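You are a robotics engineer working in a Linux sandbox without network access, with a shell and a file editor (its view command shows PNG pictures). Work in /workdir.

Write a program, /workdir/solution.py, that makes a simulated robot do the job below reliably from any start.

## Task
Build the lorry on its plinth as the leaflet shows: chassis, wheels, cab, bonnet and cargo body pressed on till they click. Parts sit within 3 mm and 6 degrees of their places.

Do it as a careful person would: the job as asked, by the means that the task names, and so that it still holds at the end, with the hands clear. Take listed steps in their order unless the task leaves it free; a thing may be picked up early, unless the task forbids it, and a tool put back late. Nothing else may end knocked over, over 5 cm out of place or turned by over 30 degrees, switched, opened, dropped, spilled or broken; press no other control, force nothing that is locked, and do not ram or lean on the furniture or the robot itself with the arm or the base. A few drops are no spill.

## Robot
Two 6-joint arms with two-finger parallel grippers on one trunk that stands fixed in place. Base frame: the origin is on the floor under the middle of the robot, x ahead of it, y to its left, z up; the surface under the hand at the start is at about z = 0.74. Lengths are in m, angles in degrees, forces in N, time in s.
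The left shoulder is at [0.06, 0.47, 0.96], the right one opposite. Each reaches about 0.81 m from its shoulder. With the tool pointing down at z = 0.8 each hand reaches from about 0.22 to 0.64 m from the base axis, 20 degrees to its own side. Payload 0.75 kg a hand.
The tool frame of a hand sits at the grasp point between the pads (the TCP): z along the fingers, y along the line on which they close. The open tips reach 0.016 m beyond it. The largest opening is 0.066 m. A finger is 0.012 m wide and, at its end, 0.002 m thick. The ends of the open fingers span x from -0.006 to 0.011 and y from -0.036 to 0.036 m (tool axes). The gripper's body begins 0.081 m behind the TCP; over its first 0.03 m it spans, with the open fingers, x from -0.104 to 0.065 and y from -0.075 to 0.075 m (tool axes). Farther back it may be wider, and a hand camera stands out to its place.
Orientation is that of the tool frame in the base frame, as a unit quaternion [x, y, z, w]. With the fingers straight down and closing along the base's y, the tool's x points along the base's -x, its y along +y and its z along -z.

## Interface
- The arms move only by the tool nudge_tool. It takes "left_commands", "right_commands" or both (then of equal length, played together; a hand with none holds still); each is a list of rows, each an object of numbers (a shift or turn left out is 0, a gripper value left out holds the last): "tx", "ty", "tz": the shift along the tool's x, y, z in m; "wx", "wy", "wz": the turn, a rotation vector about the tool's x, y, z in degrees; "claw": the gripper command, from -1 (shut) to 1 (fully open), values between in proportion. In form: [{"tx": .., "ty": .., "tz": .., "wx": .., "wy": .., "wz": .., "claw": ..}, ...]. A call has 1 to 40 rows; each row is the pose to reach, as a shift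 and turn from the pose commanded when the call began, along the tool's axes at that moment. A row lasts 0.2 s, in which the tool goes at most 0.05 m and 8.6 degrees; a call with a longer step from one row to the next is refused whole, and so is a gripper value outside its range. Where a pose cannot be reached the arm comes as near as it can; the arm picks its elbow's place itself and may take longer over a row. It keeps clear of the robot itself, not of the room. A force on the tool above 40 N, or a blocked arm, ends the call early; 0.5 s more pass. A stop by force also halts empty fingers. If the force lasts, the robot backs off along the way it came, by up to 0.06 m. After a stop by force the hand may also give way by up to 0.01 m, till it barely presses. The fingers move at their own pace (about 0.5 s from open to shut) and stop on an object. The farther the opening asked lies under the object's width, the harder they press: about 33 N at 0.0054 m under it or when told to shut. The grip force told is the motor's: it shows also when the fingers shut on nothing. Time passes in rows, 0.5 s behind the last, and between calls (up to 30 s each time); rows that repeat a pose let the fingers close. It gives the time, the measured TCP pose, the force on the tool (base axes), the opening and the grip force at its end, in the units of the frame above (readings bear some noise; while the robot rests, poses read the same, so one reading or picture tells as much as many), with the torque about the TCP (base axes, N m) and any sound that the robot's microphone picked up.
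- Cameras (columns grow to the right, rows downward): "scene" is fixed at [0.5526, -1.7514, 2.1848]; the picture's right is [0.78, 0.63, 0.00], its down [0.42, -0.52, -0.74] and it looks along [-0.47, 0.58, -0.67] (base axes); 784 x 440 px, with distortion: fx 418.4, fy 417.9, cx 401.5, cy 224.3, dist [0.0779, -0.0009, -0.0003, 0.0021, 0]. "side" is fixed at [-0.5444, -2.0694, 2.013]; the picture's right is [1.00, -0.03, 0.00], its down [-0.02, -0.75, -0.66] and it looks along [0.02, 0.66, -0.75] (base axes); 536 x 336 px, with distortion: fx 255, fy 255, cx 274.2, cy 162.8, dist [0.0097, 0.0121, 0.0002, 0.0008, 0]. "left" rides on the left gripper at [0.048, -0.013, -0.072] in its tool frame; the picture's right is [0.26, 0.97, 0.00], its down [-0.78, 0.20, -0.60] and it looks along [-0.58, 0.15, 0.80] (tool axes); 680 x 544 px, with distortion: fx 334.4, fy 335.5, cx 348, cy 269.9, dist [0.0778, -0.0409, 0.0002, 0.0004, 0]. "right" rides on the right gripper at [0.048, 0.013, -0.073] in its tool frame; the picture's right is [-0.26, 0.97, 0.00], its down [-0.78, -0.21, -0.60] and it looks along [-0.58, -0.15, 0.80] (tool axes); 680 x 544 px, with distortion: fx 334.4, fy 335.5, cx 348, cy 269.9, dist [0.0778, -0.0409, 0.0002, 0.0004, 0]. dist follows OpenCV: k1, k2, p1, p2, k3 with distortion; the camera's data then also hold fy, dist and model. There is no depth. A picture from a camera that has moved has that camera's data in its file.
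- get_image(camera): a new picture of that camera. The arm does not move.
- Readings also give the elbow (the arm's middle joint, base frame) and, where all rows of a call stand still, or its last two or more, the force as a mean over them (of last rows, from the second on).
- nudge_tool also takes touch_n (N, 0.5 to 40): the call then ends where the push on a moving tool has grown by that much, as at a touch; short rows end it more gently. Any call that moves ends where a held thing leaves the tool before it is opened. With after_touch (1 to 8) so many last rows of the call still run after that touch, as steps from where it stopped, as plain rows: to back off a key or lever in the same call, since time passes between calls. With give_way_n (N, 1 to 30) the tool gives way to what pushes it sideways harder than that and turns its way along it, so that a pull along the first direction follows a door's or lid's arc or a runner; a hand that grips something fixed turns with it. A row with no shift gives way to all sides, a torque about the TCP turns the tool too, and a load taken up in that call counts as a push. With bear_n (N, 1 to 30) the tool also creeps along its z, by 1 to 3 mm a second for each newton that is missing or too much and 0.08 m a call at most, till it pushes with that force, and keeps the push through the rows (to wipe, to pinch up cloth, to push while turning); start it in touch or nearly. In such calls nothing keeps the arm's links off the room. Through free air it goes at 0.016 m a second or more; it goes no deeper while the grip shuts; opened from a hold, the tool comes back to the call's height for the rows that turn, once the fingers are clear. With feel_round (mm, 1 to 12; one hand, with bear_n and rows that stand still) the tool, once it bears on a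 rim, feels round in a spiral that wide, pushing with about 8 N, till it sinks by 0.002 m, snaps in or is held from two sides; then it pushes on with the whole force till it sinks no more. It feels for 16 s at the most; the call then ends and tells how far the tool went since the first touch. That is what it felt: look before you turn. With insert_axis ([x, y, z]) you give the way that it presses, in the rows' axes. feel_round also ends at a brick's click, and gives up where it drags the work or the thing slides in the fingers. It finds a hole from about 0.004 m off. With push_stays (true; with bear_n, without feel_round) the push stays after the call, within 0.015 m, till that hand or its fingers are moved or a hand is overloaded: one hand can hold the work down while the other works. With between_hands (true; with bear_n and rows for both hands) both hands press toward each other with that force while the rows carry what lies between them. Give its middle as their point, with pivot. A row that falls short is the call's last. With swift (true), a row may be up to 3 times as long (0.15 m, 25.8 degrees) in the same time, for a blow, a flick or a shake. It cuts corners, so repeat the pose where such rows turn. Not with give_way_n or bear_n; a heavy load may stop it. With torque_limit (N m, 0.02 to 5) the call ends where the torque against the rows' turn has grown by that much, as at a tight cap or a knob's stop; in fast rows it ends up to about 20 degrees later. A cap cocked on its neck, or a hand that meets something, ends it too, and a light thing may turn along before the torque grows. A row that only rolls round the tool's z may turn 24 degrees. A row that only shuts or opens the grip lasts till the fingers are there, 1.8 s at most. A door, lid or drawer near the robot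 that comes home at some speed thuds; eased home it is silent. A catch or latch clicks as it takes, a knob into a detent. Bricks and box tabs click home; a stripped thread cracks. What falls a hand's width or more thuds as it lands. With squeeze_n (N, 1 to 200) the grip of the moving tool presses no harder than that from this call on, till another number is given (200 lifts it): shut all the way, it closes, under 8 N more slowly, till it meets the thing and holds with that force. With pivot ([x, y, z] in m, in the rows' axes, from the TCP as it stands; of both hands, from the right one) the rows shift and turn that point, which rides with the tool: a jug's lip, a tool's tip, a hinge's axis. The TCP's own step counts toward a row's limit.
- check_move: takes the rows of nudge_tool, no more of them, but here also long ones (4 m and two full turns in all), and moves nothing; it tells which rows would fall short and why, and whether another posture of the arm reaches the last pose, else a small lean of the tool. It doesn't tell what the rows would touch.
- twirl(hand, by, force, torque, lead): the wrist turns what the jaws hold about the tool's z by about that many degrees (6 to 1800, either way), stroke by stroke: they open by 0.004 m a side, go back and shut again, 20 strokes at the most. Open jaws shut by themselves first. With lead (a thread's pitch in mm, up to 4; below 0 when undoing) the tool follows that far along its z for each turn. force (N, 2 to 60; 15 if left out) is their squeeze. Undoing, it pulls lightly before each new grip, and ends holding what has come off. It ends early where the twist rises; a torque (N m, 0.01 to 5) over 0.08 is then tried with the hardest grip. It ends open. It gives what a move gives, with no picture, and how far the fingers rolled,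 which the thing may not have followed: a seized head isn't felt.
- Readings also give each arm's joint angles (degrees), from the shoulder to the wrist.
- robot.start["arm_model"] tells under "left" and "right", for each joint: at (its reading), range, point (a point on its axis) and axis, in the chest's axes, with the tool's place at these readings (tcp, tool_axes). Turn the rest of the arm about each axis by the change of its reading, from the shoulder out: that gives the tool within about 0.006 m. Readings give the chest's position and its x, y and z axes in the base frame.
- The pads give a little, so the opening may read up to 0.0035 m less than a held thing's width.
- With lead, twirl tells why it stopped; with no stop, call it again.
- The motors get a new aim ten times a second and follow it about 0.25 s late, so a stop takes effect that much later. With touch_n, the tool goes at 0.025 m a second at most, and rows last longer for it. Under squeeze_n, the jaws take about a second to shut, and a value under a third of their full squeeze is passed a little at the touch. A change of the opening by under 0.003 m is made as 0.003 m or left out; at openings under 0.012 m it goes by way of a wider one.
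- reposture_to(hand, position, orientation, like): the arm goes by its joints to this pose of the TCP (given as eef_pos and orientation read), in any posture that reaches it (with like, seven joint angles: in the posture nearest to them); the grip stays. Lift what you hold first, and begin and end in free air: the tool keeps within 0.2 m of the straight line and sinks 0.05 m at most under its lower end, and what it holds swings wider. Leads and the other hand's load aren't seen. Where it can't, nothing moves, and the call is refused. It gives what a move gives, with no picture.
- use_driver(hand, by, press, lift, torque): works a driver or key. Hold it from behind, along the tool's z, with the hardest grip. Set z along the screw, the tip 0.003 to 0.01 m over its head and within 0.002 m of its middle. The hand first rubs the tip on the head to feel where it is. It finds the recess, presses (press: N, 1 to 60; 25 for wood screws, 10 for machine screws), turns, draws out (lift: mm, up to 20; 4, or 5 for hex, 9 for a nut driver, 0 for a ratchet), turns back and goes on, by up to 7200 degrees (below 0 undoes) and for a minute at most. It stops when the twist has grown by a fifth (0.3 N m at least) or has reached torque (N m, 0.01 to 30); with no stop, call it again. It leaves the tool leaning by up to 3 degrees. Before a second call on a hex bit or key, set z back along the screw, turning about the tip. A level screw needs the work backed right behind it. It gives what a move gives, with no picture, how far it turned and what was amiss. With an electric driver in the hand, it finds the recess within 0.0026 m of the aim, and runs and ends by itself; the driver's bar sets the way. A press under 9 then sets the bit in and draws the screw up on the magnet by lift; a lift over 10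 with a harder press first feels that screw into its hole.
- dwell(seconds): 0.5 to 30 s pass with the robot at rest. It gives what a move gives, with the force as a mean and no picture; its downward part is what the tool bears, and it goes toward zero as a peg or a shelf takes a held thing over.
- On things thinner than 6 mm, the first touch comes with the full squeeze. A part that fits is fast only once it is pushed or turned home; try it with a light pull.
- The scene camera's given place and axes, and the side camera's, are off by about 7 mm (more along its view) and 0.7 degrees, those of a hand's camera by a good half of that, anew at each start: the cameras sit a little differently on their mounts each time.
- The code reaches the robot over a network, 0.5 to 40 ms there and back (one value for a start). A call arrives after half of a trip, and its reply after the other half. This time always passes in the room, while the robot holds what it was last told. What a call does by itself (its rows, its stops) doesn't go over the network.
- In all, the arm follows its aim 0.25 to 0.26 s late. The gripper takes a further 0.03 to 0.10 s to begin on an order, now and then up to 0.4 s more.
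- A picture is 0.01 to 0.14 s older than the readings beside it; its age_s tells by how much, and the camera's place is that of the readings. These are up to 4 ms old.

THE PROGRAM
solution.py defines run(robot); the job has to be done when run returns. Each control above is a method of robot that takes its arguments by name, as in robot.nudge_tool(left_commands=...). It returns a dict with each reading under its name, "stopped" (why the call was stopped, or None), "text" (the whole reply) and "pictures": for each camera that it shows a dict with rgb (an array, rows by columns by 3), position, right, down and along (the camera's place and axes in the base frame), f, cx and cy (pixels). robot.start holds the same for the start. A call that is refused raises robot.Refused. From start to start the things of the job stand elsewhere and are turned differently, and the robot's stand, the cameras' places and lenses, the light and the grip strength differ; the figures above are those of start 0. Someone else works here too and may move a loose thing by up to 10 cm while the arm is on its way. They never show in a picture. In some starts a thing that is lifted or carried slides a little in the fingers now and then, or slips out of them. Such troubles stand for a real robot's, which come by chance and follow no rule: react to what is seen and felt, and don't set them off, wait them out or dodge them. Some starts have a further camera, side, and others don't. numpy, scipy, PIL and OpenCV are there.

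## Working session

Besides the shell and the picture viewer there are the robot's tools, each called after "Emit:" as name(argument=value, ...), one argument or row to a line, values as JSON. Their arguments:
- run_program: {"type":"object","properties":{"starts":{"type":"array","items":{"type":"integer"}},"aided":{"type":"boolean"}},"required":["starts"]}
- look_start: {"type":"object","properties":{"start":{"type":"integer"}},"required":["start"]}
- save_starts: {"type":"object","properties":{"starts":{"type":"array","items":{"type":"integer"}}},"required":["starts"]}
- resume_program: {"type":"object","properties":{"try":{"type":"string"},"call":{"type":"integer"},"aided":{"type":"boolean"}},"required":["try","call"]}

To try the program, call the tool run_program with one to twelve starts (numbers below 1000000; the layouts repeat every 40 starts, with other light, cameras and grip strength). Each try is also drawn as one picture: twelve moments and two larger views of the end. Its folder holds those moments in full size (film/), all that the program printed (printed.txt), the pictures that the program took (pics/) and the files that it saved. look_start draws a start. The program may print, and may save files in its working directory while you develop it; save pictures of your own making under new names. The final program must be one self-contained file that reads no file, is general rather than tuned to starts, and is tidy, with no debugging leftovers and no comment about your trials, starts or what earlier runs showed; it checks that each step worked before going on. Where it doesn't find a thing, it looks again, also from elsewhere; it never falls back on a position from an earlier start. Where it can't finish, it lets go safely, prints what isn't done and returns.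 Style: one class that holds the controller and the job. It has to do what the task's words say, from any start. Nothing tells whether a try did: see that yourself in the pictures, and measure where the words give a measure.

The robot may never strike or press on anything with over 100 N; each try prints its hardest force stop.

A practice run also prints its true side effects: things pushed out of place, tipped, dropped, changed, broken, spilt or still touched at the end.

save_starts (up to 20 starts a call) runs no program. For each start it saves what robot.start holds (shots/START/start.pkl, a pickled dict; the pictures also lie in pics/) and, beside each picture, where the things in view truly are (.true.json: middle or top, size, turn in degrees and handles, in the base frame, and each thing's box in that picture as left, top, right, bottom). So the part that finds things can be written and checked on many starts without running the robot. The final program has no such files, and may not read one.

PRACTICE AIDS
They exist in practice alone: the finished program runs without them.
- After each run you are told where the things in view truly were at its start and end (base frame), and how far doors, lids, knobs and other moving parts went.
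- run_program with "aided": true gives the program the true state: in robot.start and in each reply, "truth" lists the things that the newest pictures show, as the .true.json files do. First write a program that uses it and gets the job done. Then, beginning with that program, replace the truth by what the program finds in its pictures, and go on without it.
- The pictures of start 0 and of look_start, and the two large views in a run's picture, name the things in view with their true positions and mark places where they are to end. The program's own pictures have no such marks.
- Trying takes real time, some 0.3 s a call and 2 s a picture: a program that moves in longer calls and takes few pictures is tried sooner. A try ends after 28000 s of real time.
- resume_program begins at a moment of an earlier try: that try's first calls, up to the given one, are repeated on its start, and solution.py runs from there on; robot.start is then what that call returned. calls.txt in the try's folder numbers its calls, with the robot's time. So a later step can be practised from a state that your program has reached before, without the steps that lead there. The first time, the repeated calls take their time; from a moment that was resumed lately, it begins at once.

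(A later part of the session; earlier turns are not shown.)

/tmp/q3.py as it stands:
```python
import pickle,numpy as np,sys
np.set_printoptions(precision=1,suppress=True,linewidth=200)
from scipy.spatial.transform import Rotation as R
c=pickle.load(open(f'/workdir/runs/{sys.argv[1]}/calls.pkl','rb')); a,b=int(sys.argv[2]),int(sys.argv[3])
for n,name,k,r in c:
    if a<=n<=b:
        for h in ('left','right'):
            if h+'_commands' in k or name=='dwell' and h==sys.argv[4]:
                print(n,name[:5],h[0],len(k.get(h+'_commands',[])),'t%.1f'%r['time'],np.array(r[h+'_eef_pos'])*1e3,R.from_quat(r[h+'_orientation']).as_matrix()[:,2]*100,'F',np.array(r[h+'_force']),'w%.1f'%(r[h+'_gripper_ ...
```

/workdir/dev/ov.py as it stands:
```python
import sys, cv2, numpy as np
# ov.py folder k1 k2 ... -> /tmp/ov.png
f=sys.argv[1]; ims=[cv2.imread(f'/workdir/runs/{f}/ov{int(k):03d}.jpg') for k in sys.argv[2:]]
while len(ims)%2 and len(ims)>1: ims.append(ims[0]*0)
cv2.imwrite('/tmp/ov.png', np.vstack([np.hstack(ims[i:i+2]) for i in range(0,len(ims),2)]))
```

```bash
cd /workdir && grep -E "judge chassis|chassis" runs/028_start53/log.txt | head -8 | cut -c1-220; python3 dev/ov.py 028_start53 2 13 17 18
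```

```text
   94 survey: judge chassis found True sure True at [461.2 216.3 763.8] up [ 0.  0. 10.] | 11799(c10760 s0.58 n2845) 6175(c8946 s0.36 n2961) 4629(c9135 s0.29 n2775) 3121(c7849 s0.24 n2861) 
   94 0 chassis: plan left 0.7 regrasp False hands 0 [-3.6  0.  30.5] [  0. 165.   0.]
  145 0 chassis: search chassis from 0.41 [0. 0. 0.] [0. 0. 0.]
  153 0 chassis: search chassis from 0.42 [0. 0. 0.] [0. 0. 0.]
  162 0 chassis: before [-0.3  1.  11.2] [0.4 0.1 0. ]
  208 0 chassis: search chassis from 0.44 [0. 0. 0.] [0. 0. 0.]
  208 0 chassis: crept [-2.7 -0.6  9.3] [0.4 0.2 0.1]
  213 0 chassis: search chassis from 0.43 [0. 0. 0.] [0. 0. 0.][ WARN:0@0.010] global loadsave.cpp:275 findDecoder imread_('/workdir/runs/028_start53/ov002.jpg'): can't open/read file: check file path/integrity
Traceback (most recent call last):
  File "/workdir/dev/ov.py", line 5, in <module>
    cv2.imwrite('/tmp/ov.png', np.vstack([np.hstack(ims[i:i+2]) for i in range(0,len(ims),2)]))
                                          ~~~~~~~~~^^^^^^^^^^^^
ValueError: all the input arrays must have same number of dimensions, but the array at index 0 has 1 dimension(s) and the array at index 1 has 3 dimension(s)
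```

View /tmp/ov.png

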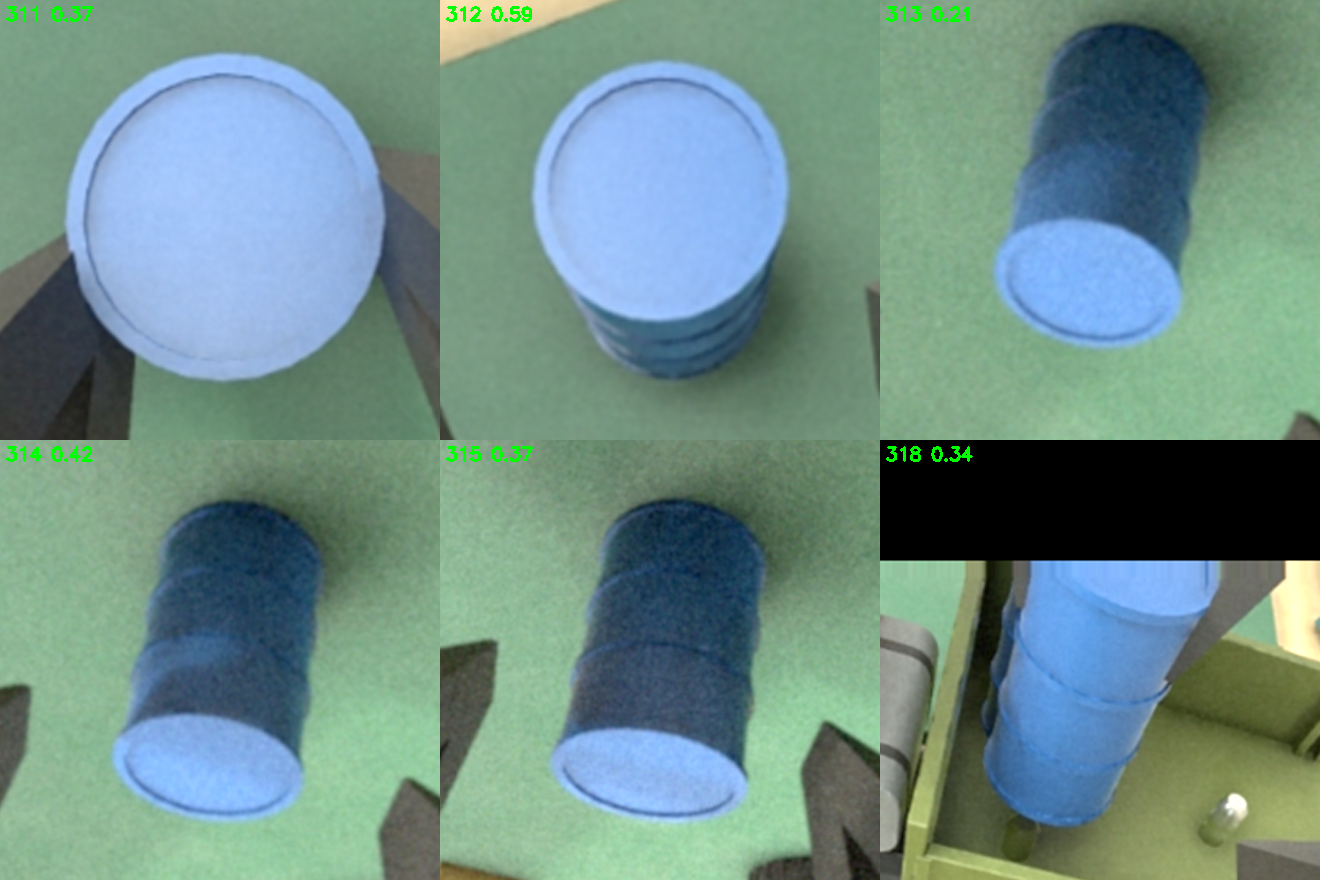

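```bash
cd /workdir && cat src/f_find.py
```

```text
    # ------------------------------------------------------------ finding things

    def match_slab(self, view, body, paint, around, radius):
        """The place near a point where a flat rectangular body covers the most of its colour in a view."""
        cell, half = 0.005, np.linalg.norm(body.form.high[:2]) + 0.005
        count, inner = 2 * int((half + radius) / cell) + 1, 2 * int(half / cell) + 1
        ground = (pixel_grid((0, 0), (count, count), 1) - count // 2) * cell + around[:2]
        points = apply(inverse(self.camera(view)), np.c_[ground, np.full(len(ground), TABLE + 0.01)])
        uv = pixels(view, points)
        seen = sample(view.tones, uv.reshape(count, count, 2)).reshape(-1, 3)
        hit = cast(self.scene(view)[0][:4], np.zeros(3), unit(points))
        chroma = np.linalg.norm((seen - view.cast - TONES[PAINTS.index(paint)])[:, 1:], axis=1)
        votes = np.clip((0.16 - chroma) * 20, -1, 1) * (usable(view, uv) & (hit.item < 0) & (points[:, 2] > 0.05))
        best = None
        for yaw in np.arange(-12, 13, 1.5):
            local = np.abs((pixel_grid((0, 0), (inner, inner), 1) - inner // 2) * cell @ turn(Z, yaw)[:2, :2])
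            beyond = (local - body.form.high[:2]).max(1)
            template = np.where(beyond < 0, 0.3 + (beyond > -0.025), -1.0 * (beyond < 0.02))
            scores = cv2.matchTemplate(np.float32(votes).reshape(count, -1), np.float32(template).reshape(inner, -1), cv2.TM_CCORR)
            _, score, _, at = cv2.minMaxLoc(scores)
            if best is None or score > best[0]:
                best = score, pose(np.r_[around[:2] + (np.array(at) - len(scores) // 2) * cell, TABLE], turn(Z, yaw))
        return best[1]

    def refit(self, views, schedule):
        """Calibrates the views' arms afresh on the mats and the plinth."""
        cameras = [self.camera(view) for view in views]
        for view, camera in zip(views, cameras):
            k = slice(view.arm.slot, view.arm.slot + 24)
            view.arm.calibration[:], self.covariance[k], self.covariance[:, k] = 0, 0, 0
            self.covariance[k, k] = np.diag(CALIBRATION ** 2)
            view.error = gap(self.tool(view.arm, view.q), camera @ inverse(view.arm.mount))
        for body in self.bodies:
            self.doubt(body, (40, 40, 0.1), (0.02, 0.02, 5))
        self.adjust(views, schedule)

    def find_mat(self, arm):
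        """Looks at an arm's mat from several sides, which also shows how far the arm's readings are off."""
        mat, views, mirror = self.add_body(arm.name + ' mat'), [], np.array([1, arm.side, 1])
        target = np.array([0.44, 0.06 + 0.28 * arm.side, TABLE])
        for offset, along, distance, turned in MAT_VIEWS:
            if not self.face(arm, target + offset * mirror, sights_along(along * mirror, distance), turned):
                raise RuntimeError('no place to look from')
            view, = self.look([arm])
            place = self.match_slab(view, mat, 'mat', target, 0.16 if not views else 0.07 if len(views) < 3 else 0.02)
            if not views:
                mat.T, mat.found = place, True
            tool = self.tool(arm, view.q)
            view.error = gap(tool, mat.T @ inverse(place) @ tool) * (len(views) < 3)
            views.append(view)
            if len(views) <= 3:
                self.refit(views, WIDEST_FIT)
            target = mat.T[:3, 3]
            for _, T in self.furniture if arm is self.left else ():
                T[:2, 3] = target[:2]
        self.refit(views, WIDE_FIT)
        self.mats.append(mat)
        self.park(arm)
        return views

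    def survey(self):
        """Finds the mats, the plinth and the parts."""
        self.bodies, self.mats, self.covariance = [], [], self.covariance[:48, :48]
        self.make_way(None)
        views = self.find_mat(self.left)
        self.mats[0].found = False
        views += self.find_mat(self.right)
        self.mats[0].found = True
        self.plinth = self.add_body('plinth')
        between = (self.mats[0].T + self.mats[1].T)[:3, 3] / 2
        self.plinth.T, self.plinth.found = self.match_slab(views[len(MAT_VIEWS) - 1], self.plinth, 'slate', between, 0.05), True
        self.refit(views, WIDEST_FIT)
        self.find_parts(views)
        for body in self.bodies:
            body.home = body.T
            body.sure |= body.kind not in PINCHES

    def ground(self, places):
        """The height of the table, mat or plinth at each of many places."""
        height = np.full(len(places), TABLE)
        for slab in self.mats + [self.plinth]:
            over = (np.abs((places[:, :2] - slab.T[:2, 3]) @ slab.T[:2, :2]) < slab.form.high[:2]).all(1)
            height[over] = TABLE + slab.form.highs[0, 2]
        return height

    def mask(self, view, body=None):
        """Notes where a view shows bare backdrop, or strikes one more body out of that."""
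        rays = sight(view, pixel_grid((0, 0), view.size, 2))
        items, owners = self.scene(view)
        if body:
            view.open &= cast([item for item, owner in zip(items, owners) if owner is body], np.zeros(3), rays).item < 0
            return
        hit = cast(items + [(form, inverse(self.camera(view)) @ T) for form, T in self.furniture[1:]], np.zeros(3), rays)
        fixed = [self.table[0]] + [body.form for body in self.mats + [self.plinth]]
        view.open = np.isin(hit.item, [k for k, ((form, _), owner) in enumerate(zip(items, owners))
                                       if any(form is other for other in fixed) or getattr(owner, 'fitted', False)])
        view.backdrop = np.maximum(plausibility(view, hit.paint, 1.7) + 0.8, -2.6)

    def guesses(self, body, looks, places, askew):
        """The likeliest ways in which a part lies at one of the places, flat or askew on top of other things."""
        form, random, count = body.form, np.random.default_rng(0), 12000 * (1 + askew)
        turns, heights = map(np.array, zip(*form.rests))
        leans = int(form.size < LARGE and not askew)

        def poses(g):
            """Rows of x, y, yaw, rest, whether it leans on a slab's edge, height and two tilts, as middles and turns."""
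            rest, arm = g[:, 3].astype(int), 0.3 * form.size * g[:, 4:5]
            levels = np.array([self.ground(g[:, :2] + arm * way) for way in ((0, 1), (0, -1), (-1, 0), (1, 0))])
            tilts = (levels[::2] - levels[1::2]).T * 2 / form.size + g[:, 6:]
            turned = Rotation.from_rotvec(np.c_[tilts, np.zeros(len(g))]).as_matrix() @ about(Z, g[:, 2]) @ turns[rest]
            return np.c_[g[:, :2], levels.mean(0) + heights[rest] + np.abs(g[:, 5])], turned

        points = np.c_[places, self.ground(places) + 0.012 + 0.03 * askew]
        hints = [sample(cv2.blur(maps.max(0), (5, 5)), pixels(view, apply(inverse(camera), points))[:, None] / 2)
                 for view, maps, camera in looks]
        odds = np.mean(hints, 0).ravel() ** 2 + 1e-4
        spread = np.r_[form.size, form.size, 110, 0, 0, askew * np.array([0.08, 1.5, 1.5])]
        g = np.c_[places[random.choice(len(places), count, p=odds / odds.sum())], random.uniform(0, 360, count),
                  random.integers(0, len(turns), count), random.integers(0, 1 + leans, count),
                  random.normal(size=(count, 3)) * askew * [0.05, 0.2, 0.2]]
        for detail, keep, jitter in SIFTINGS[:2] * askew + SIFTINGS + [(150, 5 + 3 * leans, 0)]:
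            middles, turned = poses(g)
            merits = sum(support(*look, form, middles, turned, detail) for look in looks) * (1 + 0.12 * (g[:, 3] == 0))
            order = np.argsort(-merits)
            g = g[order[distinct(body.kind, form.size, middles[order], turned[order], keep)]]
            if jitter:
                g = np.vstack([g, np.c_[g[:, :4], leans - g[:, 4], g[:, 5:]]]
                              + [g + random.normal(size=g.shape) * spread * jitter for _ in range(30)])
        return [pose(middle, R) @ pose(-centre(form)) for middle, R in zip(*poses(g))]

    def rate(self, body, looks, T, askew):
        """Fits a part from a guessed pose, and rates the result by its colours and edges."""
        body.parent, body.T, body.found, large = None, T, True, body.form.size > LARGE
        self.doubt(body, *(((6, 6, 0.1), (0.05, 0.05, 6)) if large and not askew else ((4, 4, 2 + 2 * askew), (5, 5, 8))))
        self.adjust([look[0] for look in looks], WIDE_FIT if large or askew else FINE_FIT, only=body)
        colours = sum(coverage(view, maps, body.form, inverse(camera) @ body.T) for view, maps, camera in looks) / 12
        rating = max(colours, 0) * min(body.score / 0.55, 1) + (body.score - 0.3) * body.seen
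        return Record(rating=rating * (1 + 0.02 * body.T[2, 2] - 0.05 * askew), colours=colours, score=body.score,
                      seen=body.seen, T=body.T)

    def identify(self, body, views, places=None, poses=(), askew=False):
        """Finds how a part lies, at one of the places or near some poses; returns the ratings of all distinct ways."""
        form, looks = body.form, [(view, evidence(view, body.form), self.camera(view)) for view in views]
        fits = [self.rate(body, looks, T, askew) for T in poses]
        for loosely in range(1 + askew) if places is not None else ():
            fits += [self.rate(body, looks, T, loosely) for T in self.guesses(body, looks, places, loosely)]
        if places is not None:
            best = max(fits, key=lambda fit: fit.rating).T
            middle, variants = apply(best, centre(form)), best[:3, :3] @ QUARTER_TURNS
            restful = (variants[:, 2] @ np.array([R[2] for R, _ in form.rests]).T).max(1)
            variants = variants[restful >= min(0.85, restful.max() - 0.1)]
            colours = sum(support(*look, form, np.tile(middle, (len(variants), 1)), variants) for look in looks)
            likely = [k for k in np.argsort(-colours) if colours[k] > 0.6 * colours.max() or variants[k, 2, 2] > 0.85]
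            turns = np.concatenate([[best[:3, :3]], variants[likely]])
            for k in distinct(body.kind, form.size, np.zeros((len(turns), 3)), turns, 8)[1:]:
                fits.append(self.rate(body, looks, pose(middle, turns[k]) @ pose(-centre(form)), askew))
        fits.sort(key=lambda fit: -fit.rating)
        poses = np.array([fit.T @ pose(centre(form)) for fit in fits])
        body.T, body.score, body.seen = fits[0].T, fits[0].score, fits[0].seen
        self.doubt(body, (2, 2, 1.5), (3, 3, 4))
        return [fits[k] for k in distinct(body.kind, form.size, poses[:, :3, 3], poses[:, :3, :3], 4)]

    def places(self, around, radius):
        """Points on the table near a place."""
        grid = pixel_grid(around[:2] - radius, around[:2] + radius, 0.004)
        return grid[np.abs(grid[:, 0] - self.table[1][0, 3]) < 0.195]

    def judge(self, body, fits, margin):
        """Keeps a part as found if its best fit is good, and as sure if no other comes near."""
        body.found = fits[0].score > 0.35 and fits[0].colours > 0
        body.sure = body.found and (len(fits) == 1 or fits[1].rating < margin * fits[0].rating)

    def find_parts(self, views):
        """Finds the parts of the leaflet's steps on and around the mats, the large ones first."""
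        self.parts = [self.add_body(kind) for kind, *_ in STEPS]
        for view in views:
            self.mask(view)
        for index in FINDING_ORDER:
            body, side = self.parts[index], int(index in ON_RIGHT_MAT)
            mat, own = self.mats[side], [view for view in views if view.arm is self.arms[side]]
            if index in STANDS:
                place, angle = STANDS[index]
                fits = self.identify(body, own, poses=[mat.T @ pose(np.array(place) / 1000, turn(X, angle))])
            else:
                fits = self.identify(body, own, self.places(mat.T[:3, 3], 0.26))
            self.judge(body, fits, 0.88)
            body.sure &= body.kind != 'drum' or body.T[2, 2] > 0.9
            for view in views:
                self.mask(view, body)

    def free_arm(self, spot):
        """The nearer empty hand, opened, with the other one out of its way."""
        arm = self.left if spot[1] > 0 else self.right
        arm = self.other(arm) if arm.held else arm
        self.park(self.other(arm))
        self.open_freely(arm, FULL_OPENING)
        return arm

    def look_round(self, spot, distance):
        """Views of a spot from three sides."""
        arm, views = self.free_arm(spot), []
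        for along, turned in SPOT_VIEWS:
            if self.face(arm, spot, sights_along(np.array(along) * [1, arm.side, 1], distance), turned):
                views += self.observe([arm], WIDE_FIT)
                self.mask(views[-1])
        return views or self.fail('no place to look from')

    def check_ends(self, body, views):
        """Turns a drum's pose end for end unless its dark hole shows in the bottom rather than in the top."""
        arm, votes, circle = self.free_arm(self.middle(body)), 0, about(Z, np.arange(0, 360, 30)) @ X
        sights = [way for sign in (1, -1) for way in sights_along(sign * 0.9 * body.T[:3, 2] - Z, 0.15)]
        if abs(body.T[2, 2]) < 0.8 and self.face(arm, self.middle(body), sights):
            views = views + self.observe([arm])
        for view in views:
            T = inverse(self.camera(view)) @ body.T
            for level, sign in ((0, 1), (body.form.high[2], -1)):
                points = apply(T, np.vstack([circle * 0.002, circle * 0.007]) + Z * level)
                facing, uv = sign * unit(points[0]) @ T[:3, 2], pixels(view, points)
                free = cast(self.scene(view)[0], np.zeros(3), unit(points)).t > np.linalg.norm(points, axis=1) - 0.002
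                if facing > 0.25 and free.all() and usable(view, uv).all():
                    middle, rim = np.median(sample(view.tones, uv)[:, 0].reshape(2, -1), 1)
                    votes += sign * facing * (rim - middle - 0.12)
        self.note(f'ends {votes:.2f}')
        if votes < 0:
            body.T = body.T @ pose(Z * body.form.high[2], turn(X, 180))

    def locate(self, body):
        """Looks for a part where it was last, then all over the table, and makes sure of it from close by."""
        self.attach(body, None)
        last = np.r_[self.middle(body)[:2], TABLE + 0.02]
        for spot, radius in [(last, 0.14)] + [(slab.T[:3, 3], 0.28) for slab in self.mats + [self.plinth]]:
            nearby = 0.02
            if not body.found:
                views = self.look_round(spot, 0.2 + 0.7 * radius)
                fits = self.identify(body, views, self.places(spot, radius), [body.T], True)
                self.judge(body, fits, 0)
                hint = max(fits, key=lambda fit: fit.colours)
                if not body.found and hint.colours > 1000 * body.form.size:
                    body.T, body.found, nearby = hint.T, True, 0.04
            if body.found:
                spot, body.hidden = self.middle(body), True
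                try:
                    views = self.look_round(spot, 0.13 + 0.6 * body.form.size)
                finally:
                    body.hidden = False
                self.judge(body, self.identify(body, views, self.places(spot, nearby), [body.T], True), np.inf)
            if body.sure:
                return self.check_ends(body, views) if body.kind == 'drum' else None
        self.fail('the ' + body.kind + ' is nowhere to be seen')
```

```bash
cd /workdir && python3 dev/ov.py 028_start53 13 15 17 18
```

```text
(no output)
```

View /tmp/ov.png

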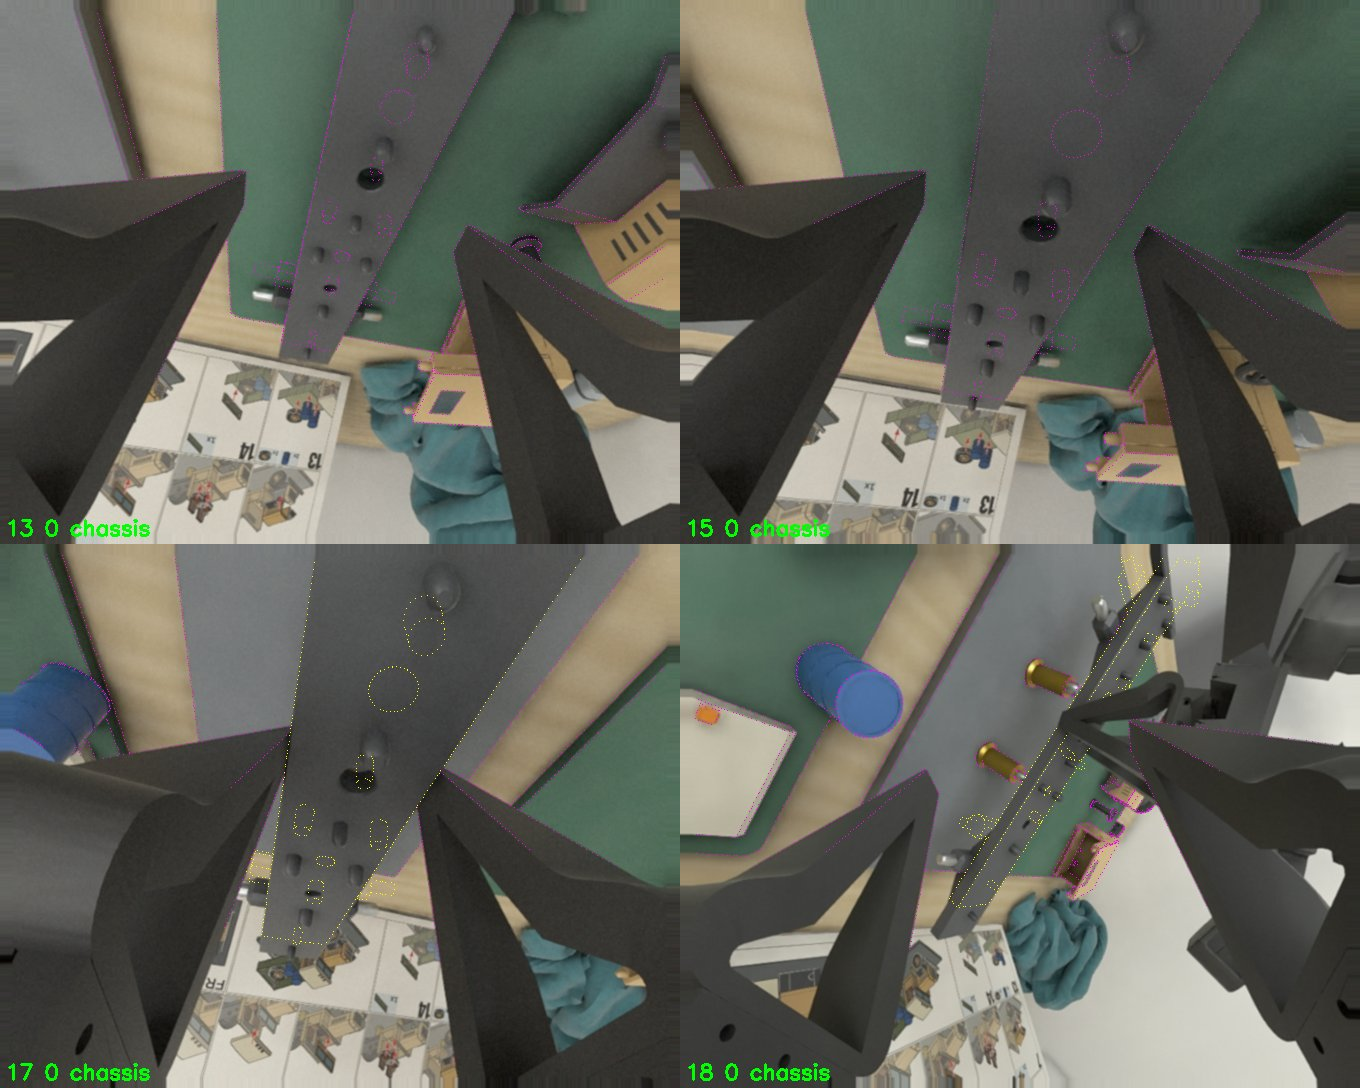

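```bash
cd /workdir && grep -E "12 windscreen: (plan|judge|SETB|shove)|survey: (shove|slid)|judge windscreen" runs/028_start60/log.txt | head -12 | cut -c1-200; echo; grep -vE "^  #" runs/028_start46/log.txt | sed -n '/13 roof: plan/,$p' | cut -c1-230 | head -40
```

```text
   96 survey: judge windscreen found True sure True at [ 703.7 -244.8  767. ] up [ 0.  0. 10.] | 1396(c1089 s0.61 n899) 
 1704 12 windscreen: plan left inf regrasp False hands 0 [  0.  -27.6  41. ] [127.3 127.3   0. ]
 1704 12 windscreen: SETBACK RuntimeError('no way to grasp the windscreen') 
 1748 12 windscreen: judge windscreen found True sure True at [ 703.4 -245.5  768.3] up [ 0. -0. 10.] | 940(c897 s0.49 n832) 0(c0 s0.00 n0) -41(c-4 s0.12 n231) -65(c0 s0.06 n283) 
 1748 12 windscreen: plan left inf regrasp False hands 0 [  0.  -27.6  41. ] [127.3 127.3   0. ]
 1748 12 windscreen: SETBACK RuntimeError('no way to grasp the windscreen') 
 1783 12 windscreen: judge windscreen found True sure True at [ 703.5 -245.5  768.2] up [ 0.  0. 10.] | 933(c860 s0.51 n834) -22(c0 s0.06 n97) -73(c-18 s0.07 n338) -88(c-763 s0.17 n668) 
 1783 12 windscreen: plan left inf regrasp False hands 0 [  0.  -27.6  41. ] [127.3 127.3   0. ]
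 1783 12 windscreen: SETBACK RuntimeError('no way to grasp the windscreen') 
 1818 12 windscreen: judge windscreen found True sure True at [ 703.5 -245.4  768. ] up [ 0.  0. 10.] | 955(c885 s0.51 n821) -5(c0 s0.06 n20) -20(c0 s0.12 n122) -26(c0 s0.12 n151) 
 1818 12 windscreen: plan left inf regrasp False hands 0 [  0.  -27.6  41. ] [127.3 127.3   0. ]
 1818 12 windscreen: SETBACK RuntimeError('no way to grasp the windscreen') 

 2585 13 roof: plan right 6.1 regrasp False hands 0 [ 0.  -7.9 16.2] [-114.9 -114.9  -22.9]
  look [310] tool [ 0.1  0.7 -0.1] plinth [ 0. -0.  0.] righ:0.59/152 plin:0.28/340 chas:0.28/169 whee:0.28/169 roof:0.66/405 drum:0.03/84
  look [311] tool [-0.2 -0.2  0.2] plinth [-0. -0. -0.] righ:0.63/147 plin:0.23/258 chas:0.28/111 whee:0.28/111 roof:0.63/411 drum:0.02/100
  look [312] tool [-0.1  0.4  0.1] plinth [-0. -0. -0.] righ:0.51/137 plin:0.16/210 chas:0.22/80 whee:0.22/80 roof:0.12/404 drum:0.03/111
 2614 13 roof: SETBACK RuntimeError('the fingers missed the roof') 
    at attempt><lambda>>fit>seize>clasp>fail
  look [313] tool [ 0.3 -0.  -0.3] plinth [-0.  0.  0.] righ:0.52/515 plin:0.40/287 chas:0.43/134 whee:0.43/134 drum:0.50/57 drum:0.04/159 tail:0.50/136
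  look [314] tool [0.2 0.4 0.2] plinth [ 0. -0.  0.] left:0.68/46 righ:0.52/431 plin:0.57/807 drum:0.04/161 tail:0.45/120
  look [315] tool [-0.8 -0.2  0.5] plinth [-0. -0. -0.] righ:0.42/645 plin:0.30/406 chas:0.23/250 whee:0.24/235 carg:0.44/425 drum:0.09/98 whee:0.41/100 tail:0.61/123
 2642 13 roof: judge roof found True sure True at [558.2 -41.4 753.7] up [ 1.  1. 10.] | 6397(c6338 s0.69 n657) 5817(c5796 s0.58 n731) 5700(c5989 s0.61 n457) 5697(c5984 s0.61 n454) 
 2642 13 roof: plan left inf regrasp False hands 0 [  0.  -23.6  18.5] [127.3 127.3   0. ]
  look [316] tool [-0.1 -0.1 -0.1] plinth [0. 0. 0.] righ:0.63/73 roof:0.70/264
  look [317] tool [-0.3  0.2 -0.2] plinth [0. 0. 0.] righ:0.65/64 roof:0.27/279
  look [318] tool [0.7 0.8 0.7] plinth [ 0.  -0.1  0. ] left:0.61/129 righ:0.38/278 plin:0.49/764 carg:0.25/347 drum:0.02/87
  look [319] tool [-0.8  1.3 -0.5] plinth [-0. -0.  0.] left:0.64/283 righ:0.34/124 plin:0.55/1778 stee:0.22/103 carg:0.23/281 drum:0.19/191 drum:0.03/117
  look [320] tool [-0.5 -1.  -0.4] plinth [ 0.  -0.2  0.1] left:0.61/144 righ:0.36/521 plin:0.44/2125 chas:0.43/1951 whee:0.43/183 cab:0.40/1034 stee:0.20/164 seat:0.35/63 seat:0.27/82 carg:0.20/202 drum:0.61/127 drum:0.02/91 tail
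 2706 13 roof: judge roof found True sure False at [495.6 -30.  753.2] up [ 1.  0. 10.] | 2562(c2437 s0.61 n653) 2346(c2265 s0.62 n404) 2283(c2303 s0.67 n408) 2168(c2207 s0.52 n638) 
  look [321] tool [-0.1 -0.  -1.1] plinth [-0. -0.  0.] righ:0.37/320 plin:0.39/776 chas:0.43/609 whee:0.42/447 drum:0.03/89 tail:0.55/98
  look [322] tool [-0.4 -0.4 -3.1] plinth [ 0. -0.  0.] righ:0.41/144 plin:0.48/946 drum:0.04/165
  look [323] tool [ 0.8  1.  -1. ] plinth [ 0.1 -0.   0. ] righ:0.39/665 plin:0.46/516 whee:0.40/250 carg:0.13/117 drum:0.67/141 drum:0.02/163 tail:0.46/103
 2728 13 roof: judge roof found True sure True at [495.8 -30.7 753.2] up [ 1.  0. 10.] | 6209(c6129 s0.58 n982) 5260(c5784 s0.52 n655) 5246(c5781 s0.52 n668) 5246(c5599 s0.51 n1070) 
 2728 13 roof: plan left inf regrasp False hands 0 [  0.  -23.6  18.5] [127.3 127.3   0. ]
  look [324] tool [ 2.1 -1.4 -0.1] plinth [ 0. -0. -0.] plin:0.42/476 roof:0.65/447 tank:0.35/50 drum:0.24/92
  look [325] tool [ 0.5 -0.   0. ] plinth [ 0. -0. -0.] plin:0.42/407 chas:0.41/153 whee:0.31/70 roof:0.64/360 drum:0.15/65
  look [326] tool [ 0.7  0.3 -0.2] plinth [ 0. -0.  0.] left:0.59/119 righ:0.32/298 plin:0.47/669 carg:0.27/131 drum:0.69/153 drum:0.05/76 tail:0.46/114
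  look [327] tool [-0.5  2.8 -0.8] plinth [ 0.1 -0.   0. ] left:0.61/241 righ:0.34/164 plin:0.52/1845 whee:0.35/44 stee:0.20/98 wind:0.41/132 carg:0.22/305 drum:0.49/172 drum:0.03/104 tail:0.41/50
  look [328] tool [ 1.1  0.2 -0.8] plinth [ 0. -0.  0.] righ:0.38/736 plin:0.50/825 whee:0.43/294 carg:0.18/136 drum:0.71/123 drum:0.02/144 tail:0.49/89
 2785 13 roof: judge roof found True sure False at [520.4 -41.9 754.3] up [ 1.  0. 10.] | 3038(c2923 s0.63 n633) 2801(c2724 s0.55 n672) 2774(c2821 s0.66 n448) 2772(c2820 s0.66 n449) 
  look [329] tool [0.2 0.2 0.3] plinth [-0. -0.  0.] righ:0.18/339 plin:0.48/501 whee:0.41/201 drum:0.02/90
  look [330] tool [-0.3  0.2 -0.7] plinth [ 0. -0.  0.] righ:0.09/116 plin:0.56/1025 drum:0.04/169
  look [331] tool [ 0.3  0.9 -0.9] plinth [ 0. -0.  0.] righ:0.37/692 plin:0.46/440 chas:0.36/169 whee:0.36/169 carg:0.17/110 drum:0.70/146 drum:0.02/163 tail:0.47/98
 2803 13 roof: judge roof found True sure True at [519.5 -41.7 753.8] up [ 1.  0. 10.] | 6056(c5968 s0.60 n918) 5567(c5580 s0.54 n1001) 5434(c5664 s0.56 n677) 5420(c5654 s0.56 n666) 
 2803 13 roof: plan left inf regrasp False hands 0 [  0.  -23.6  18.5] [127.3 127.3   0. ]
 2803 13 roof: SETBACK RuntimeError('no way to grasp the roof') 
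    at attempt><lambda>>fit>dislodge>fail
  look [332] tool [-0.4  0.7  1.3] plinth [ 0. -0.  0.] righ:0.27/330 plin:0.48/523 whee:0.43/212 drum:0.02/92 tail:0.45/88
  look [333] tool [-0.6  0.2 -0.8] plinth [-0. -0.  0.] righ:0.09/114 plin:0.57/1010 drum:0.03/167
  look [334] tool [ 0.8  0.5 -0.4] plinth [ 0. -0.  0.] righ:0.38/676 plin:0.49/390 chas:0.43/243 whee:0.43/243 carg:0.15/114 drum:0.70/144 drum:0.02/159 tail:0.47/98
 2832 13 roof: judge roof found True sure True at [519.9 -41.9 754.2] up [ 1.  0. 10.] | 5685(c5588 s0.61 n891) 5185(c5386 s0.59 n651) 5176(c5380 s0.59 n642) 5091(c5246 s0.53 n964) 
 2832 13 roof: plan left inf regrasp False hands 0 [  0.  -23.6  18.5] [127.3 127.3   0. ]
```

```bash
cd /workdir && cat dev/snap.py; grep -E "shove" runs/028_start*/log.txt | cut -c1-120; grep -E "survey: judge" runs/028_start60/log.txt | cut -c1-110 | sed -n '1,14p'
```

```text
"""offline: load a logged view (vNNN.pkl) with the state that the program had before it"""
from replay import *
_B={}
def load(folder,k):
    f=open(f'/workdir/runs/{folder}/views.pkl','rb')
    for _ in range(k): name,pic,snap,tag=pickle.load(f)
    files=sorted((p for p in glob.glob(f'/workdir/runs/{folder}/pics/*.png') if '/000_' not in p),key=lambda p:int(os.path.basename(p).split('_')[0]))
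    pic['rgb']=cv2.imread(files[k-1])[...,::-1].copy()
    class R:
        start=snap['reply']
        def dwell(s,seconds): return s.start
        def get_image(s,camera): return {'pictures':{camera:pic}}
    if 'b' not in _B: _B['b']=LorryBuilder(R())
    b=_B['b']; b.robot=R(); b.read(R.start); b.bodies=[]; b.covariance=np.eye(48)
    for a in b.arms: a.held=None
    for kind,T,found,parent in snap['bodies']:
        x=b.add_body(kind); x.T,x.found=T.copy(),found; parent=2 if parent=='plinth' else parent; x.fitted=isinstance(parent,int); x.sure=found
        x.parent=None if parent is None else b.bodies[parent] if isinstance(parent,int) else getattr(b,parent)
        if parent in('left','right'): x.parent.held=x
    b.mats,b.plinth,b.parts=b.bodies[:2],b.bodies[2] if len(b.bodies)>2 else None,b.bodies[3:]
    c=snap['cov']; c=c if len(c)==len(b.covariance) else np.insert(c,[18]*6+[36]*6,1e-6); b.covariance=np.float64(c); b.covariance=np.diag(b.covariance) if b.covariance.ndim==1 else b.covariance
    for a,c in zip(b.arms,snap['cal']): a.calibration=np.r_[c,np.zeros(24-len(c))]
    for _,T in b.furniture: T[:2,3]=b.mats[0].T[:2,3]
    arm=getattr(b,name)
    return b,arm,b.look([arm])[0],tag
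runs/028_start46/log.txt:   95 survey: shove right mat [-40.   -0.5  -0. ] [0. 0. 0.]
runs/028_start46/log.txt:  198 survey: shoved [-0.8  4.2 -0. ] [0.  0.  0.1]
runs/028_start46/log.txt: 2999 end: shove right mat [41.6 -4.   0.1] [-0.  0.  0.]
runs/028_start46/log.txt: 3084 end: shoved [ 0.6  7.7 -0.1] [ 0. -0.  1.]
runs/028_start51/log.txt:   96 survey: shove right mat [-60.    0.4   0. ] [0. 0. 0.]
runs/028_start51/log.txt:  204 survey: shoved [-0.3  2.3 -0. ] [ 0.  0. -1.]
runs/028_start51/log.txt: 3820 end: shove right mat [67.9  0.5  0.3] [ 0.  -0.   1.9]
runs/028_start51/log.txt: 3908 end: shoved [-2.2  5.5 -0.3] [-0.   0.  -0.1]
runs/028_start76/log.txt:   95 survey: shove right mat [-80.   -0.4  -0. ] [0. 0. 0.]
runs/028_start76/log.txt:  200 survey: shoved [0.3 1.9 0. ] [-0.  -0.  -0.7]
runs/028_start76/log.txt: 3416 end: shove right mat [80.   0.4 -0.4] [0.  0.1 0.5]
runs/028_start76/log.txt: 3505 end: shoved [-4.5  5.6  0.4] [-0.  -0.1 -0.4]
   96 survey: judge wheel found True sure True at [434.9 458.2 774.9] up [  0. -10.   0.] | 645(c597 s0.50 n48
   96 survey: judge wheel found True sure True at [524.6 459.4 775. ] up [  0. -10.   0.] | 1001(c916 s0.52 n6
   96 survey: judge wheel found True sure True at [ 446.7 -358.4  773.7] up [-0. 10. -0.] | 632(c599 s0.49 n48
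   96 survey: judge wheel found True sure True at [ 536.9 -357.2  773.6] up [-0. 10. -0.] | 1147(c984 s0.54 n7
   96 survey: judge windscreen found True sure True at [ 703.7 -244.8  767. ] up [ 0.  0. 10.] | 1396(c1089 s0
   96 survey: judge tailgate found True sure True at [ 661.5 -245.4  761. ] up [ 0.  0. 10.] | 850(c643 s0.61 
   96 survey: judge chassis found True sure True at [554.3 223.4 763.8] up [-0.  0. 10.] | 10923(c9921 s0.59 n
   96 survey: judge cab found True sure True at [672.7 343.5 787.5] up [ 0.  0. 10.] | 7540(c6402 s0.63 n3010)
   96 survey: judge bonnet found True sure True at [521.4 357.4 773. ] up [ 0.  0. 10.] | 8541(c7507 s0.65 n25
   96 survey: judge cargo found True sure True at [ 473.6 -128.   772.1] up [ 0.  0. 10.] | 12155(c11209 s0.64
   96 survey: judge roof found True sure False at [668.2 -89.3 756. ] up [-0.  0. 10.] | 2468(c2195 s0.67 n615
   96 survey: judge wheel found True sure True at [ 376.1 -255.4  753.5] up [-1.  1. 10.] | 1139(c868 s0.58 n8
   96 survey: judge drum found True sure True at [564.  -95.8 771.2] up [-0. -0. 10.] | 1476(c1372 s0.52 n723)
   96 survey: judge drum found True sure True at [ 510.6 -220.4  771.4] up [-0. -0. 10.] | 895(c752 s0.57 n460
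```

```bash
cd /workdir && sed -n '/13 roof: plan/,/SETBACK/p' runs/028_start46/log.txt | cut -c1-150 | head -20; python3 dev/ov.py 028_start46 311 312 314 330
```

```text
 2585 13 roof: plan right 6.1 regrasp False hands 0 [ 0.  -7.9 16.2] [-114.9 -114.9  -22.9]
  #2280 nudge_ r n2 [0. 0. 0.] F[ 1.8  2.  -0.7] w63.0 g0 
  #2281 nudge_ r n10 [-13.5  -3.2  54. ] F[ 2.6  2.4 -0.4] w63.0 g0 
  look [310] tool [ 0.1  0.7 -0.1] plinth [ 0. -0.  0.] righ:0.59/152 plin:0.28/340 chas:0.28/169 whee:0.28/169 roof:0.66/405 drum:0.03/84
  #2284 nudge_ r n4 [ 0.3 -1.1 24.3] F[-2.5 -1.7 -0.3] w63.0 g0 
  #2285 nudge_ r n3 [-0.2 -0.3 -0.1] F[ 0.8  1.  -1.2] w63.0 g0 
  #2286 nudge_ r n3 [-0.2  0.2  0.1] F[-4.1 -3.   0.6] w63.0 g0 
  #2287 nudge_ r n3 [-0.1  0.3  0.3] F[1.2 0.9 0.6] w63.0 g0 
  look [311] tool [-0.2 -0.2  0.2] plinth [-0. -0. -0.] righ:0.63/147 plin:0.23/258 chas:0.28/111 whee:0.28/111 roof:0.63/411 drum:0.02/100
  #2290 nudge_ r n4 [ 0.2 -0.2 19.9] F[-4.2 -1.8  5.2] w62.8 g0 
  #2291 nudge_ r n4 [0.1 0.4 0.7] F[-2.9 -2.1  8.4] w63.0 g0 
  #2292 nudge_ r n4 [-0.1  0.3  0.7] F[ 3.3  4.9 11.5] w63.0 g0 
  #2293 nudge_ r n4 [-0.3  0.6  1. ] F[-3.8 -2.5  6.6] w62.8 g0 
  look [312] tool [-0.1  0.4  0.1] plinth [-0. -0. -0.] righ:0.51/137 plin:0.16/210 chas:0.22/80 whee:0.22/80 roof:0.12/404 drum:0.03/111
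  #2296 nudge_ r n4 [-0.3  0.4  0.8] F[-3.1 -2.6  7.9] w62.8 g0 
  #2297 nudge_ r n4 [-0.1  0.5  0.9] F[-0.3  2.4  7.4] w63.0 g0 
  #2298 nudge_ r n4 [-0.3  0.5  0.8] F[-4.9 -5.   5.4] w63.0 g0 
  #2299 nudge_ r n4 [0.1 0.  0.4] F[-1.2  0.3  7.7] w63.0 g0 
  #2300 nudge_ r n2 [0. 0. 0.] F[-3.7 -3.3  5. ] w0.0 g24 
  #2301 nudge_ r n2 [0. 0. 0.] F[-5.5 -4.7  5.4] w65.8 g0 
```

View /tmp/ov.png

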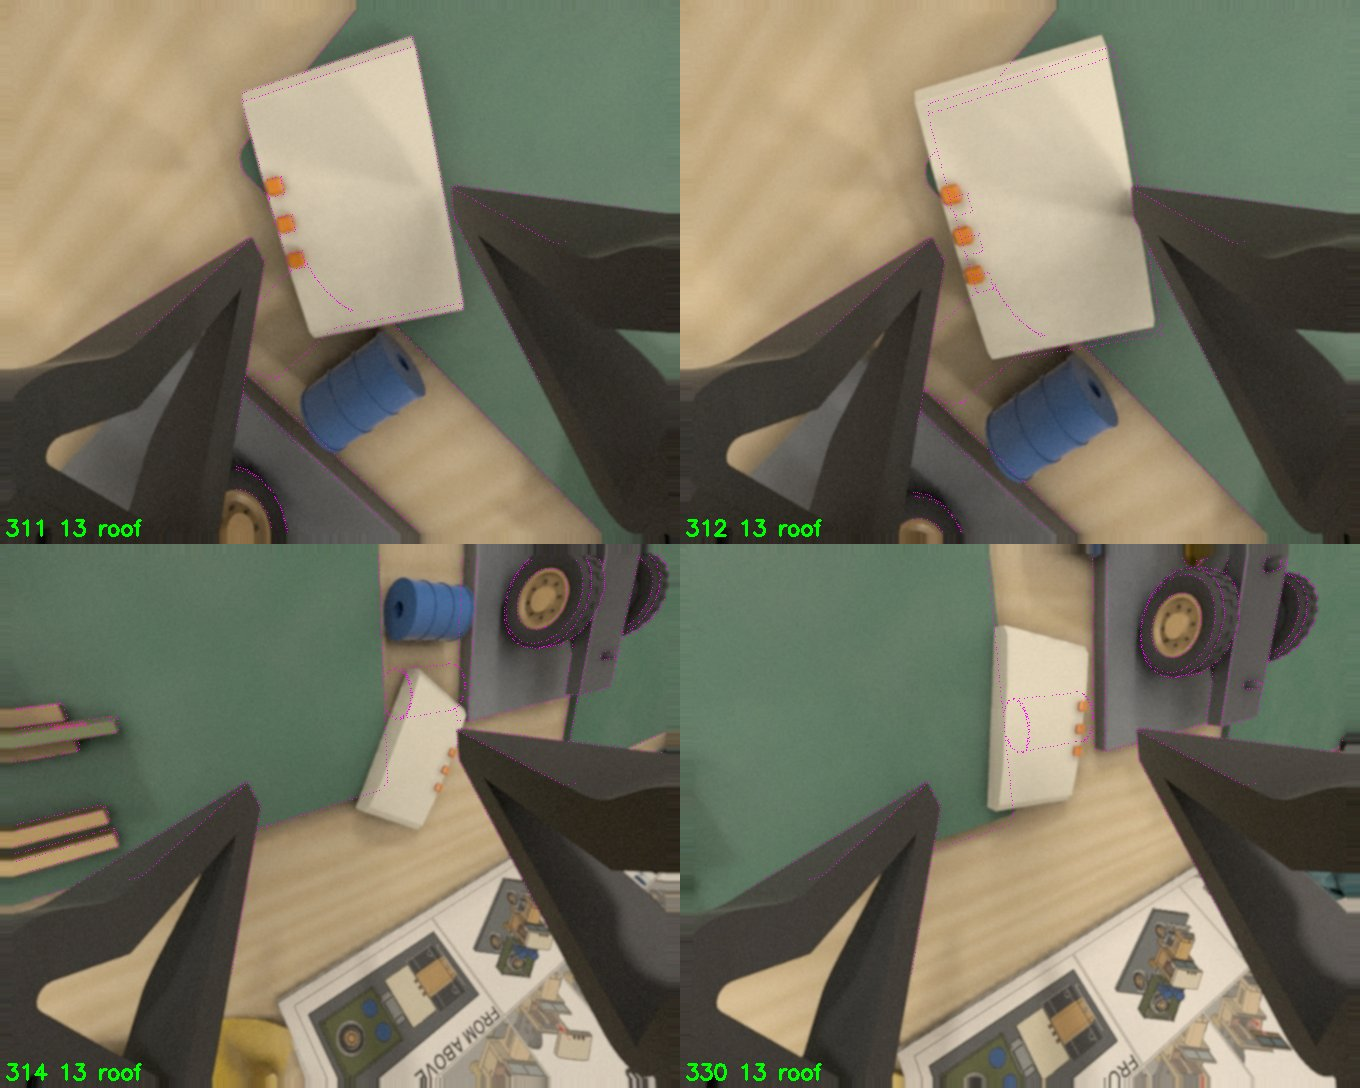

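```bash
cd /workdir && sed -n '/13 roof: plan/,/SETBACK/p' runs/028_start51/log.txt | cut -c1-150 | head -19; python3 /tmp/q3.py 028_start46 2284 2294 right 2>&1 | cut -c1-200 | head -14; grep -E "drum:0\.[0-9]+" -o runs/028_start46/log.txt | tr '\n' ' ' | cut -c1-600; grep -n "drum:0.0" runs/028_start46/log.txt | head -2 | cut -c1-200
```

```text
 2619 13 roof: plan right 6.9 regrasp False hands 0 [  0.  -27.9  16.2] [-114.9 -114.9  -22.9]
  #1828 nudge_ l n17 [ 313.6 -107.4 -135.9] F[ 1.2 -0.3  1. ] w65.8 g0 
  #1829 nudge_ r n2 [0. 0. 0.] F[-1.1 -1.3 -0.1] w62.9 g0 
  #1830 nudge_ r n21 [-224.2  213.1  -54.2] F[-2.9 -0.8 -1. ] w62.9 g0 
  look [320] tool [ 2.9  4.6 -0.1] plinth [-0.  0. -0.] righ:0.19/430 roof:0.47/309 drum:0.49/237 drum:0.60/41 whee:0.08/167 tail:0.14/226
  #1833 nudge_ r n4 [-3.7 -2.7 21.8] F[-1.9 -1.   0.2] w62.9 g0 
  #1834 nudge_ r n3 [-0.1  0.3  0.3] F[ 4.2  2.  -0.3] w62.9 g0 
  #1835 nudge_ r n3 [ 0.4  0.2 -0.6] F[-3.1 -1.  -1.5] w62.9 g0 
  #1836 nudge_ r n3 [ 0.4  0.3 -0.6] F[ 5.5  2.9 -0.5] w62.9 g0 
  look [321] tool [-0.1  0.5  0.8] plinth [-0.  0. -0.] righ:0.15/446 roof:0.44/332 drum:0.48/198 tail:0.17/161
  #1839 nudge_ r n4 [-0.  -0.9 19.9] F[6.7 3.4 6.7] w62.6 g0 
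  #1840 nudge_ r n4 [-0.4 -0.1  0.6] F[-4.6 -1.   4.6] w62.8 g0 
  #1841 nudge_ r n4 [-0.5 -0.3  0.6] F[-5. -2.  5.] w63.0 g0 
  #1842 nudge_ r n3 [-0.3  0.1  0.3] F[4.3 1.3 8.9] w63.2 g1 
  look [322] tool [-0.   0.7 -0. ] plinth [-0.  0. -0.] righ:0.12/404 roof:0.19/386 drum:0.45/102 tail:0.12/132
  #1845 nudge_ r n4 [-0.7 -1.   0.8] F[8.2 2.6 7.5] w62.8 g0 
  #1846 nudge_ r n4 [-0.5 -0.   0.6] F[ 1.1 -0.5  5.5] w62.9 g0 
  #1847 nudge_ r n3 [-0.5 -0.1  0.6] F[-4.6 -1.6  7.3] w63.0 g0 
  #1848 nudge_ r n3 [-0.6 -0.2  0.7] F[2.4 0.8 8.9] w62.9 g0 
2284 nudge r 4 t2594.8 [516.1 -84.6 785.6] [ 30.7 -21.8 -92.7] F [-2.5 -1.7 -0.3] w63.0 
2285 nudge r 3 t2596.0 [515.  -83.6 783.6] [ 30.8 -21.5 -92.7] F [ 0.8  1.  -1.2] w63.0 
2286 nudge r 3 t2597.1 [512.8 -82.6 785.4] [ 30.4 -22.  -92.7] F [-4.1 -3.   0.6] w63.0 
2287 nudge r 3 t2598.2 [515.4 -83.1 785.7] [ 31.  -21.6 -92.6] F [1.2 0.9 0.6] w63.0 
2288 dwell r 0 t2599.2 [515.2 -83.  785.7] [ 31.  -21.6 -92.6] F [0.2 1.1 0.1] w63.0 
2290 nudge r 4 t2600.8 [522.6 -83.5 777.4] [ 32.7 -20.6 -92.2] F [-4.2 -1.8  5.2] w62.8 
2291 nudge r 4 t2602.1 [521.7 -85.1 777. ] [ 32.1 -21.2 -92.3] F [-2.9 -2.1  8.4] w63.0 
2292 nudge r 4 t2603.4 [523.1 -83.3 777.2] [ 32.3 -20.6 -92.4] F [ 3.3  4.9 11.5] w63.0 
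2293 nudge r 4 t2604.7 [522.6 -83.7 777.3] [ 32.1 -20.7 -92.4] F [-3.8 -2.5  6.6] w62.8 
2294 dwell r 0 t2605.8 [522.3 -83.9 777.3] [ 31.9 -20.7 -92.5] F [0.5 1.8 6.9] w62.8 
drum:0.72 drum:0.47 drum:0.15 drum:0.05 drum:0.05 drum:0.05 drum:0.05 drum:0.05 drum:0.06 drum:0.05 drum:0.10 drum:0.09 drum:0.10 drum:0.06 drum:0.06 drum:0.05 drum:0.04 drum:0.05 drum:0.04 drum:0.05 drum:0.06 drum:0.71 drum:0.04 drum:0.76 drum:0.05 drum:0.73 drum:0.07 drum:0.72 drum:0.05 drum:0.71 drum:0.03 drum:0.06 drum:0.05 drum:0.04 drum:0.03 drum:0.09 drum:0.09 drum:0.09 drum:0.05 drum:0.04 drum:0.05 drum:0.04 drum:0.59 drum:0.03 drum:0.56 drum:0.02 drum:0.02 drum:0.58 drum:0.59 drum:0.58 drum:0.02 drum:0.06 drum:0.06 drum:0.08 drum:0.07 drum:0.65 drum:0.04 drum:0.06 drum:0.06 drum:0.06 
73:  look [18] tool [ 0.8  0.2 -0.1] plinth [0.  0.3 0. ] left:0.57/146 righ:0.46/952 plin:0.47/318 chas:0.61/292 whee:0.48/59 whee:0.47/94 radi:0.53/47 engi:0.50/75 bonn:0.47/237 stee:0.37/75 drum:0.
88:  look [22] tool [ 0.1 -0.4 -1.7] plinth [-0.1  0.3 -0.1] hand [0.3 0.  0.  0.1 0.  0.2] left:0.58/193 righ:0.20/87 plin:0.74/175 chas:0.64/641 cab:0.61/47 roof:0.45/114 drum:0.05/99
```

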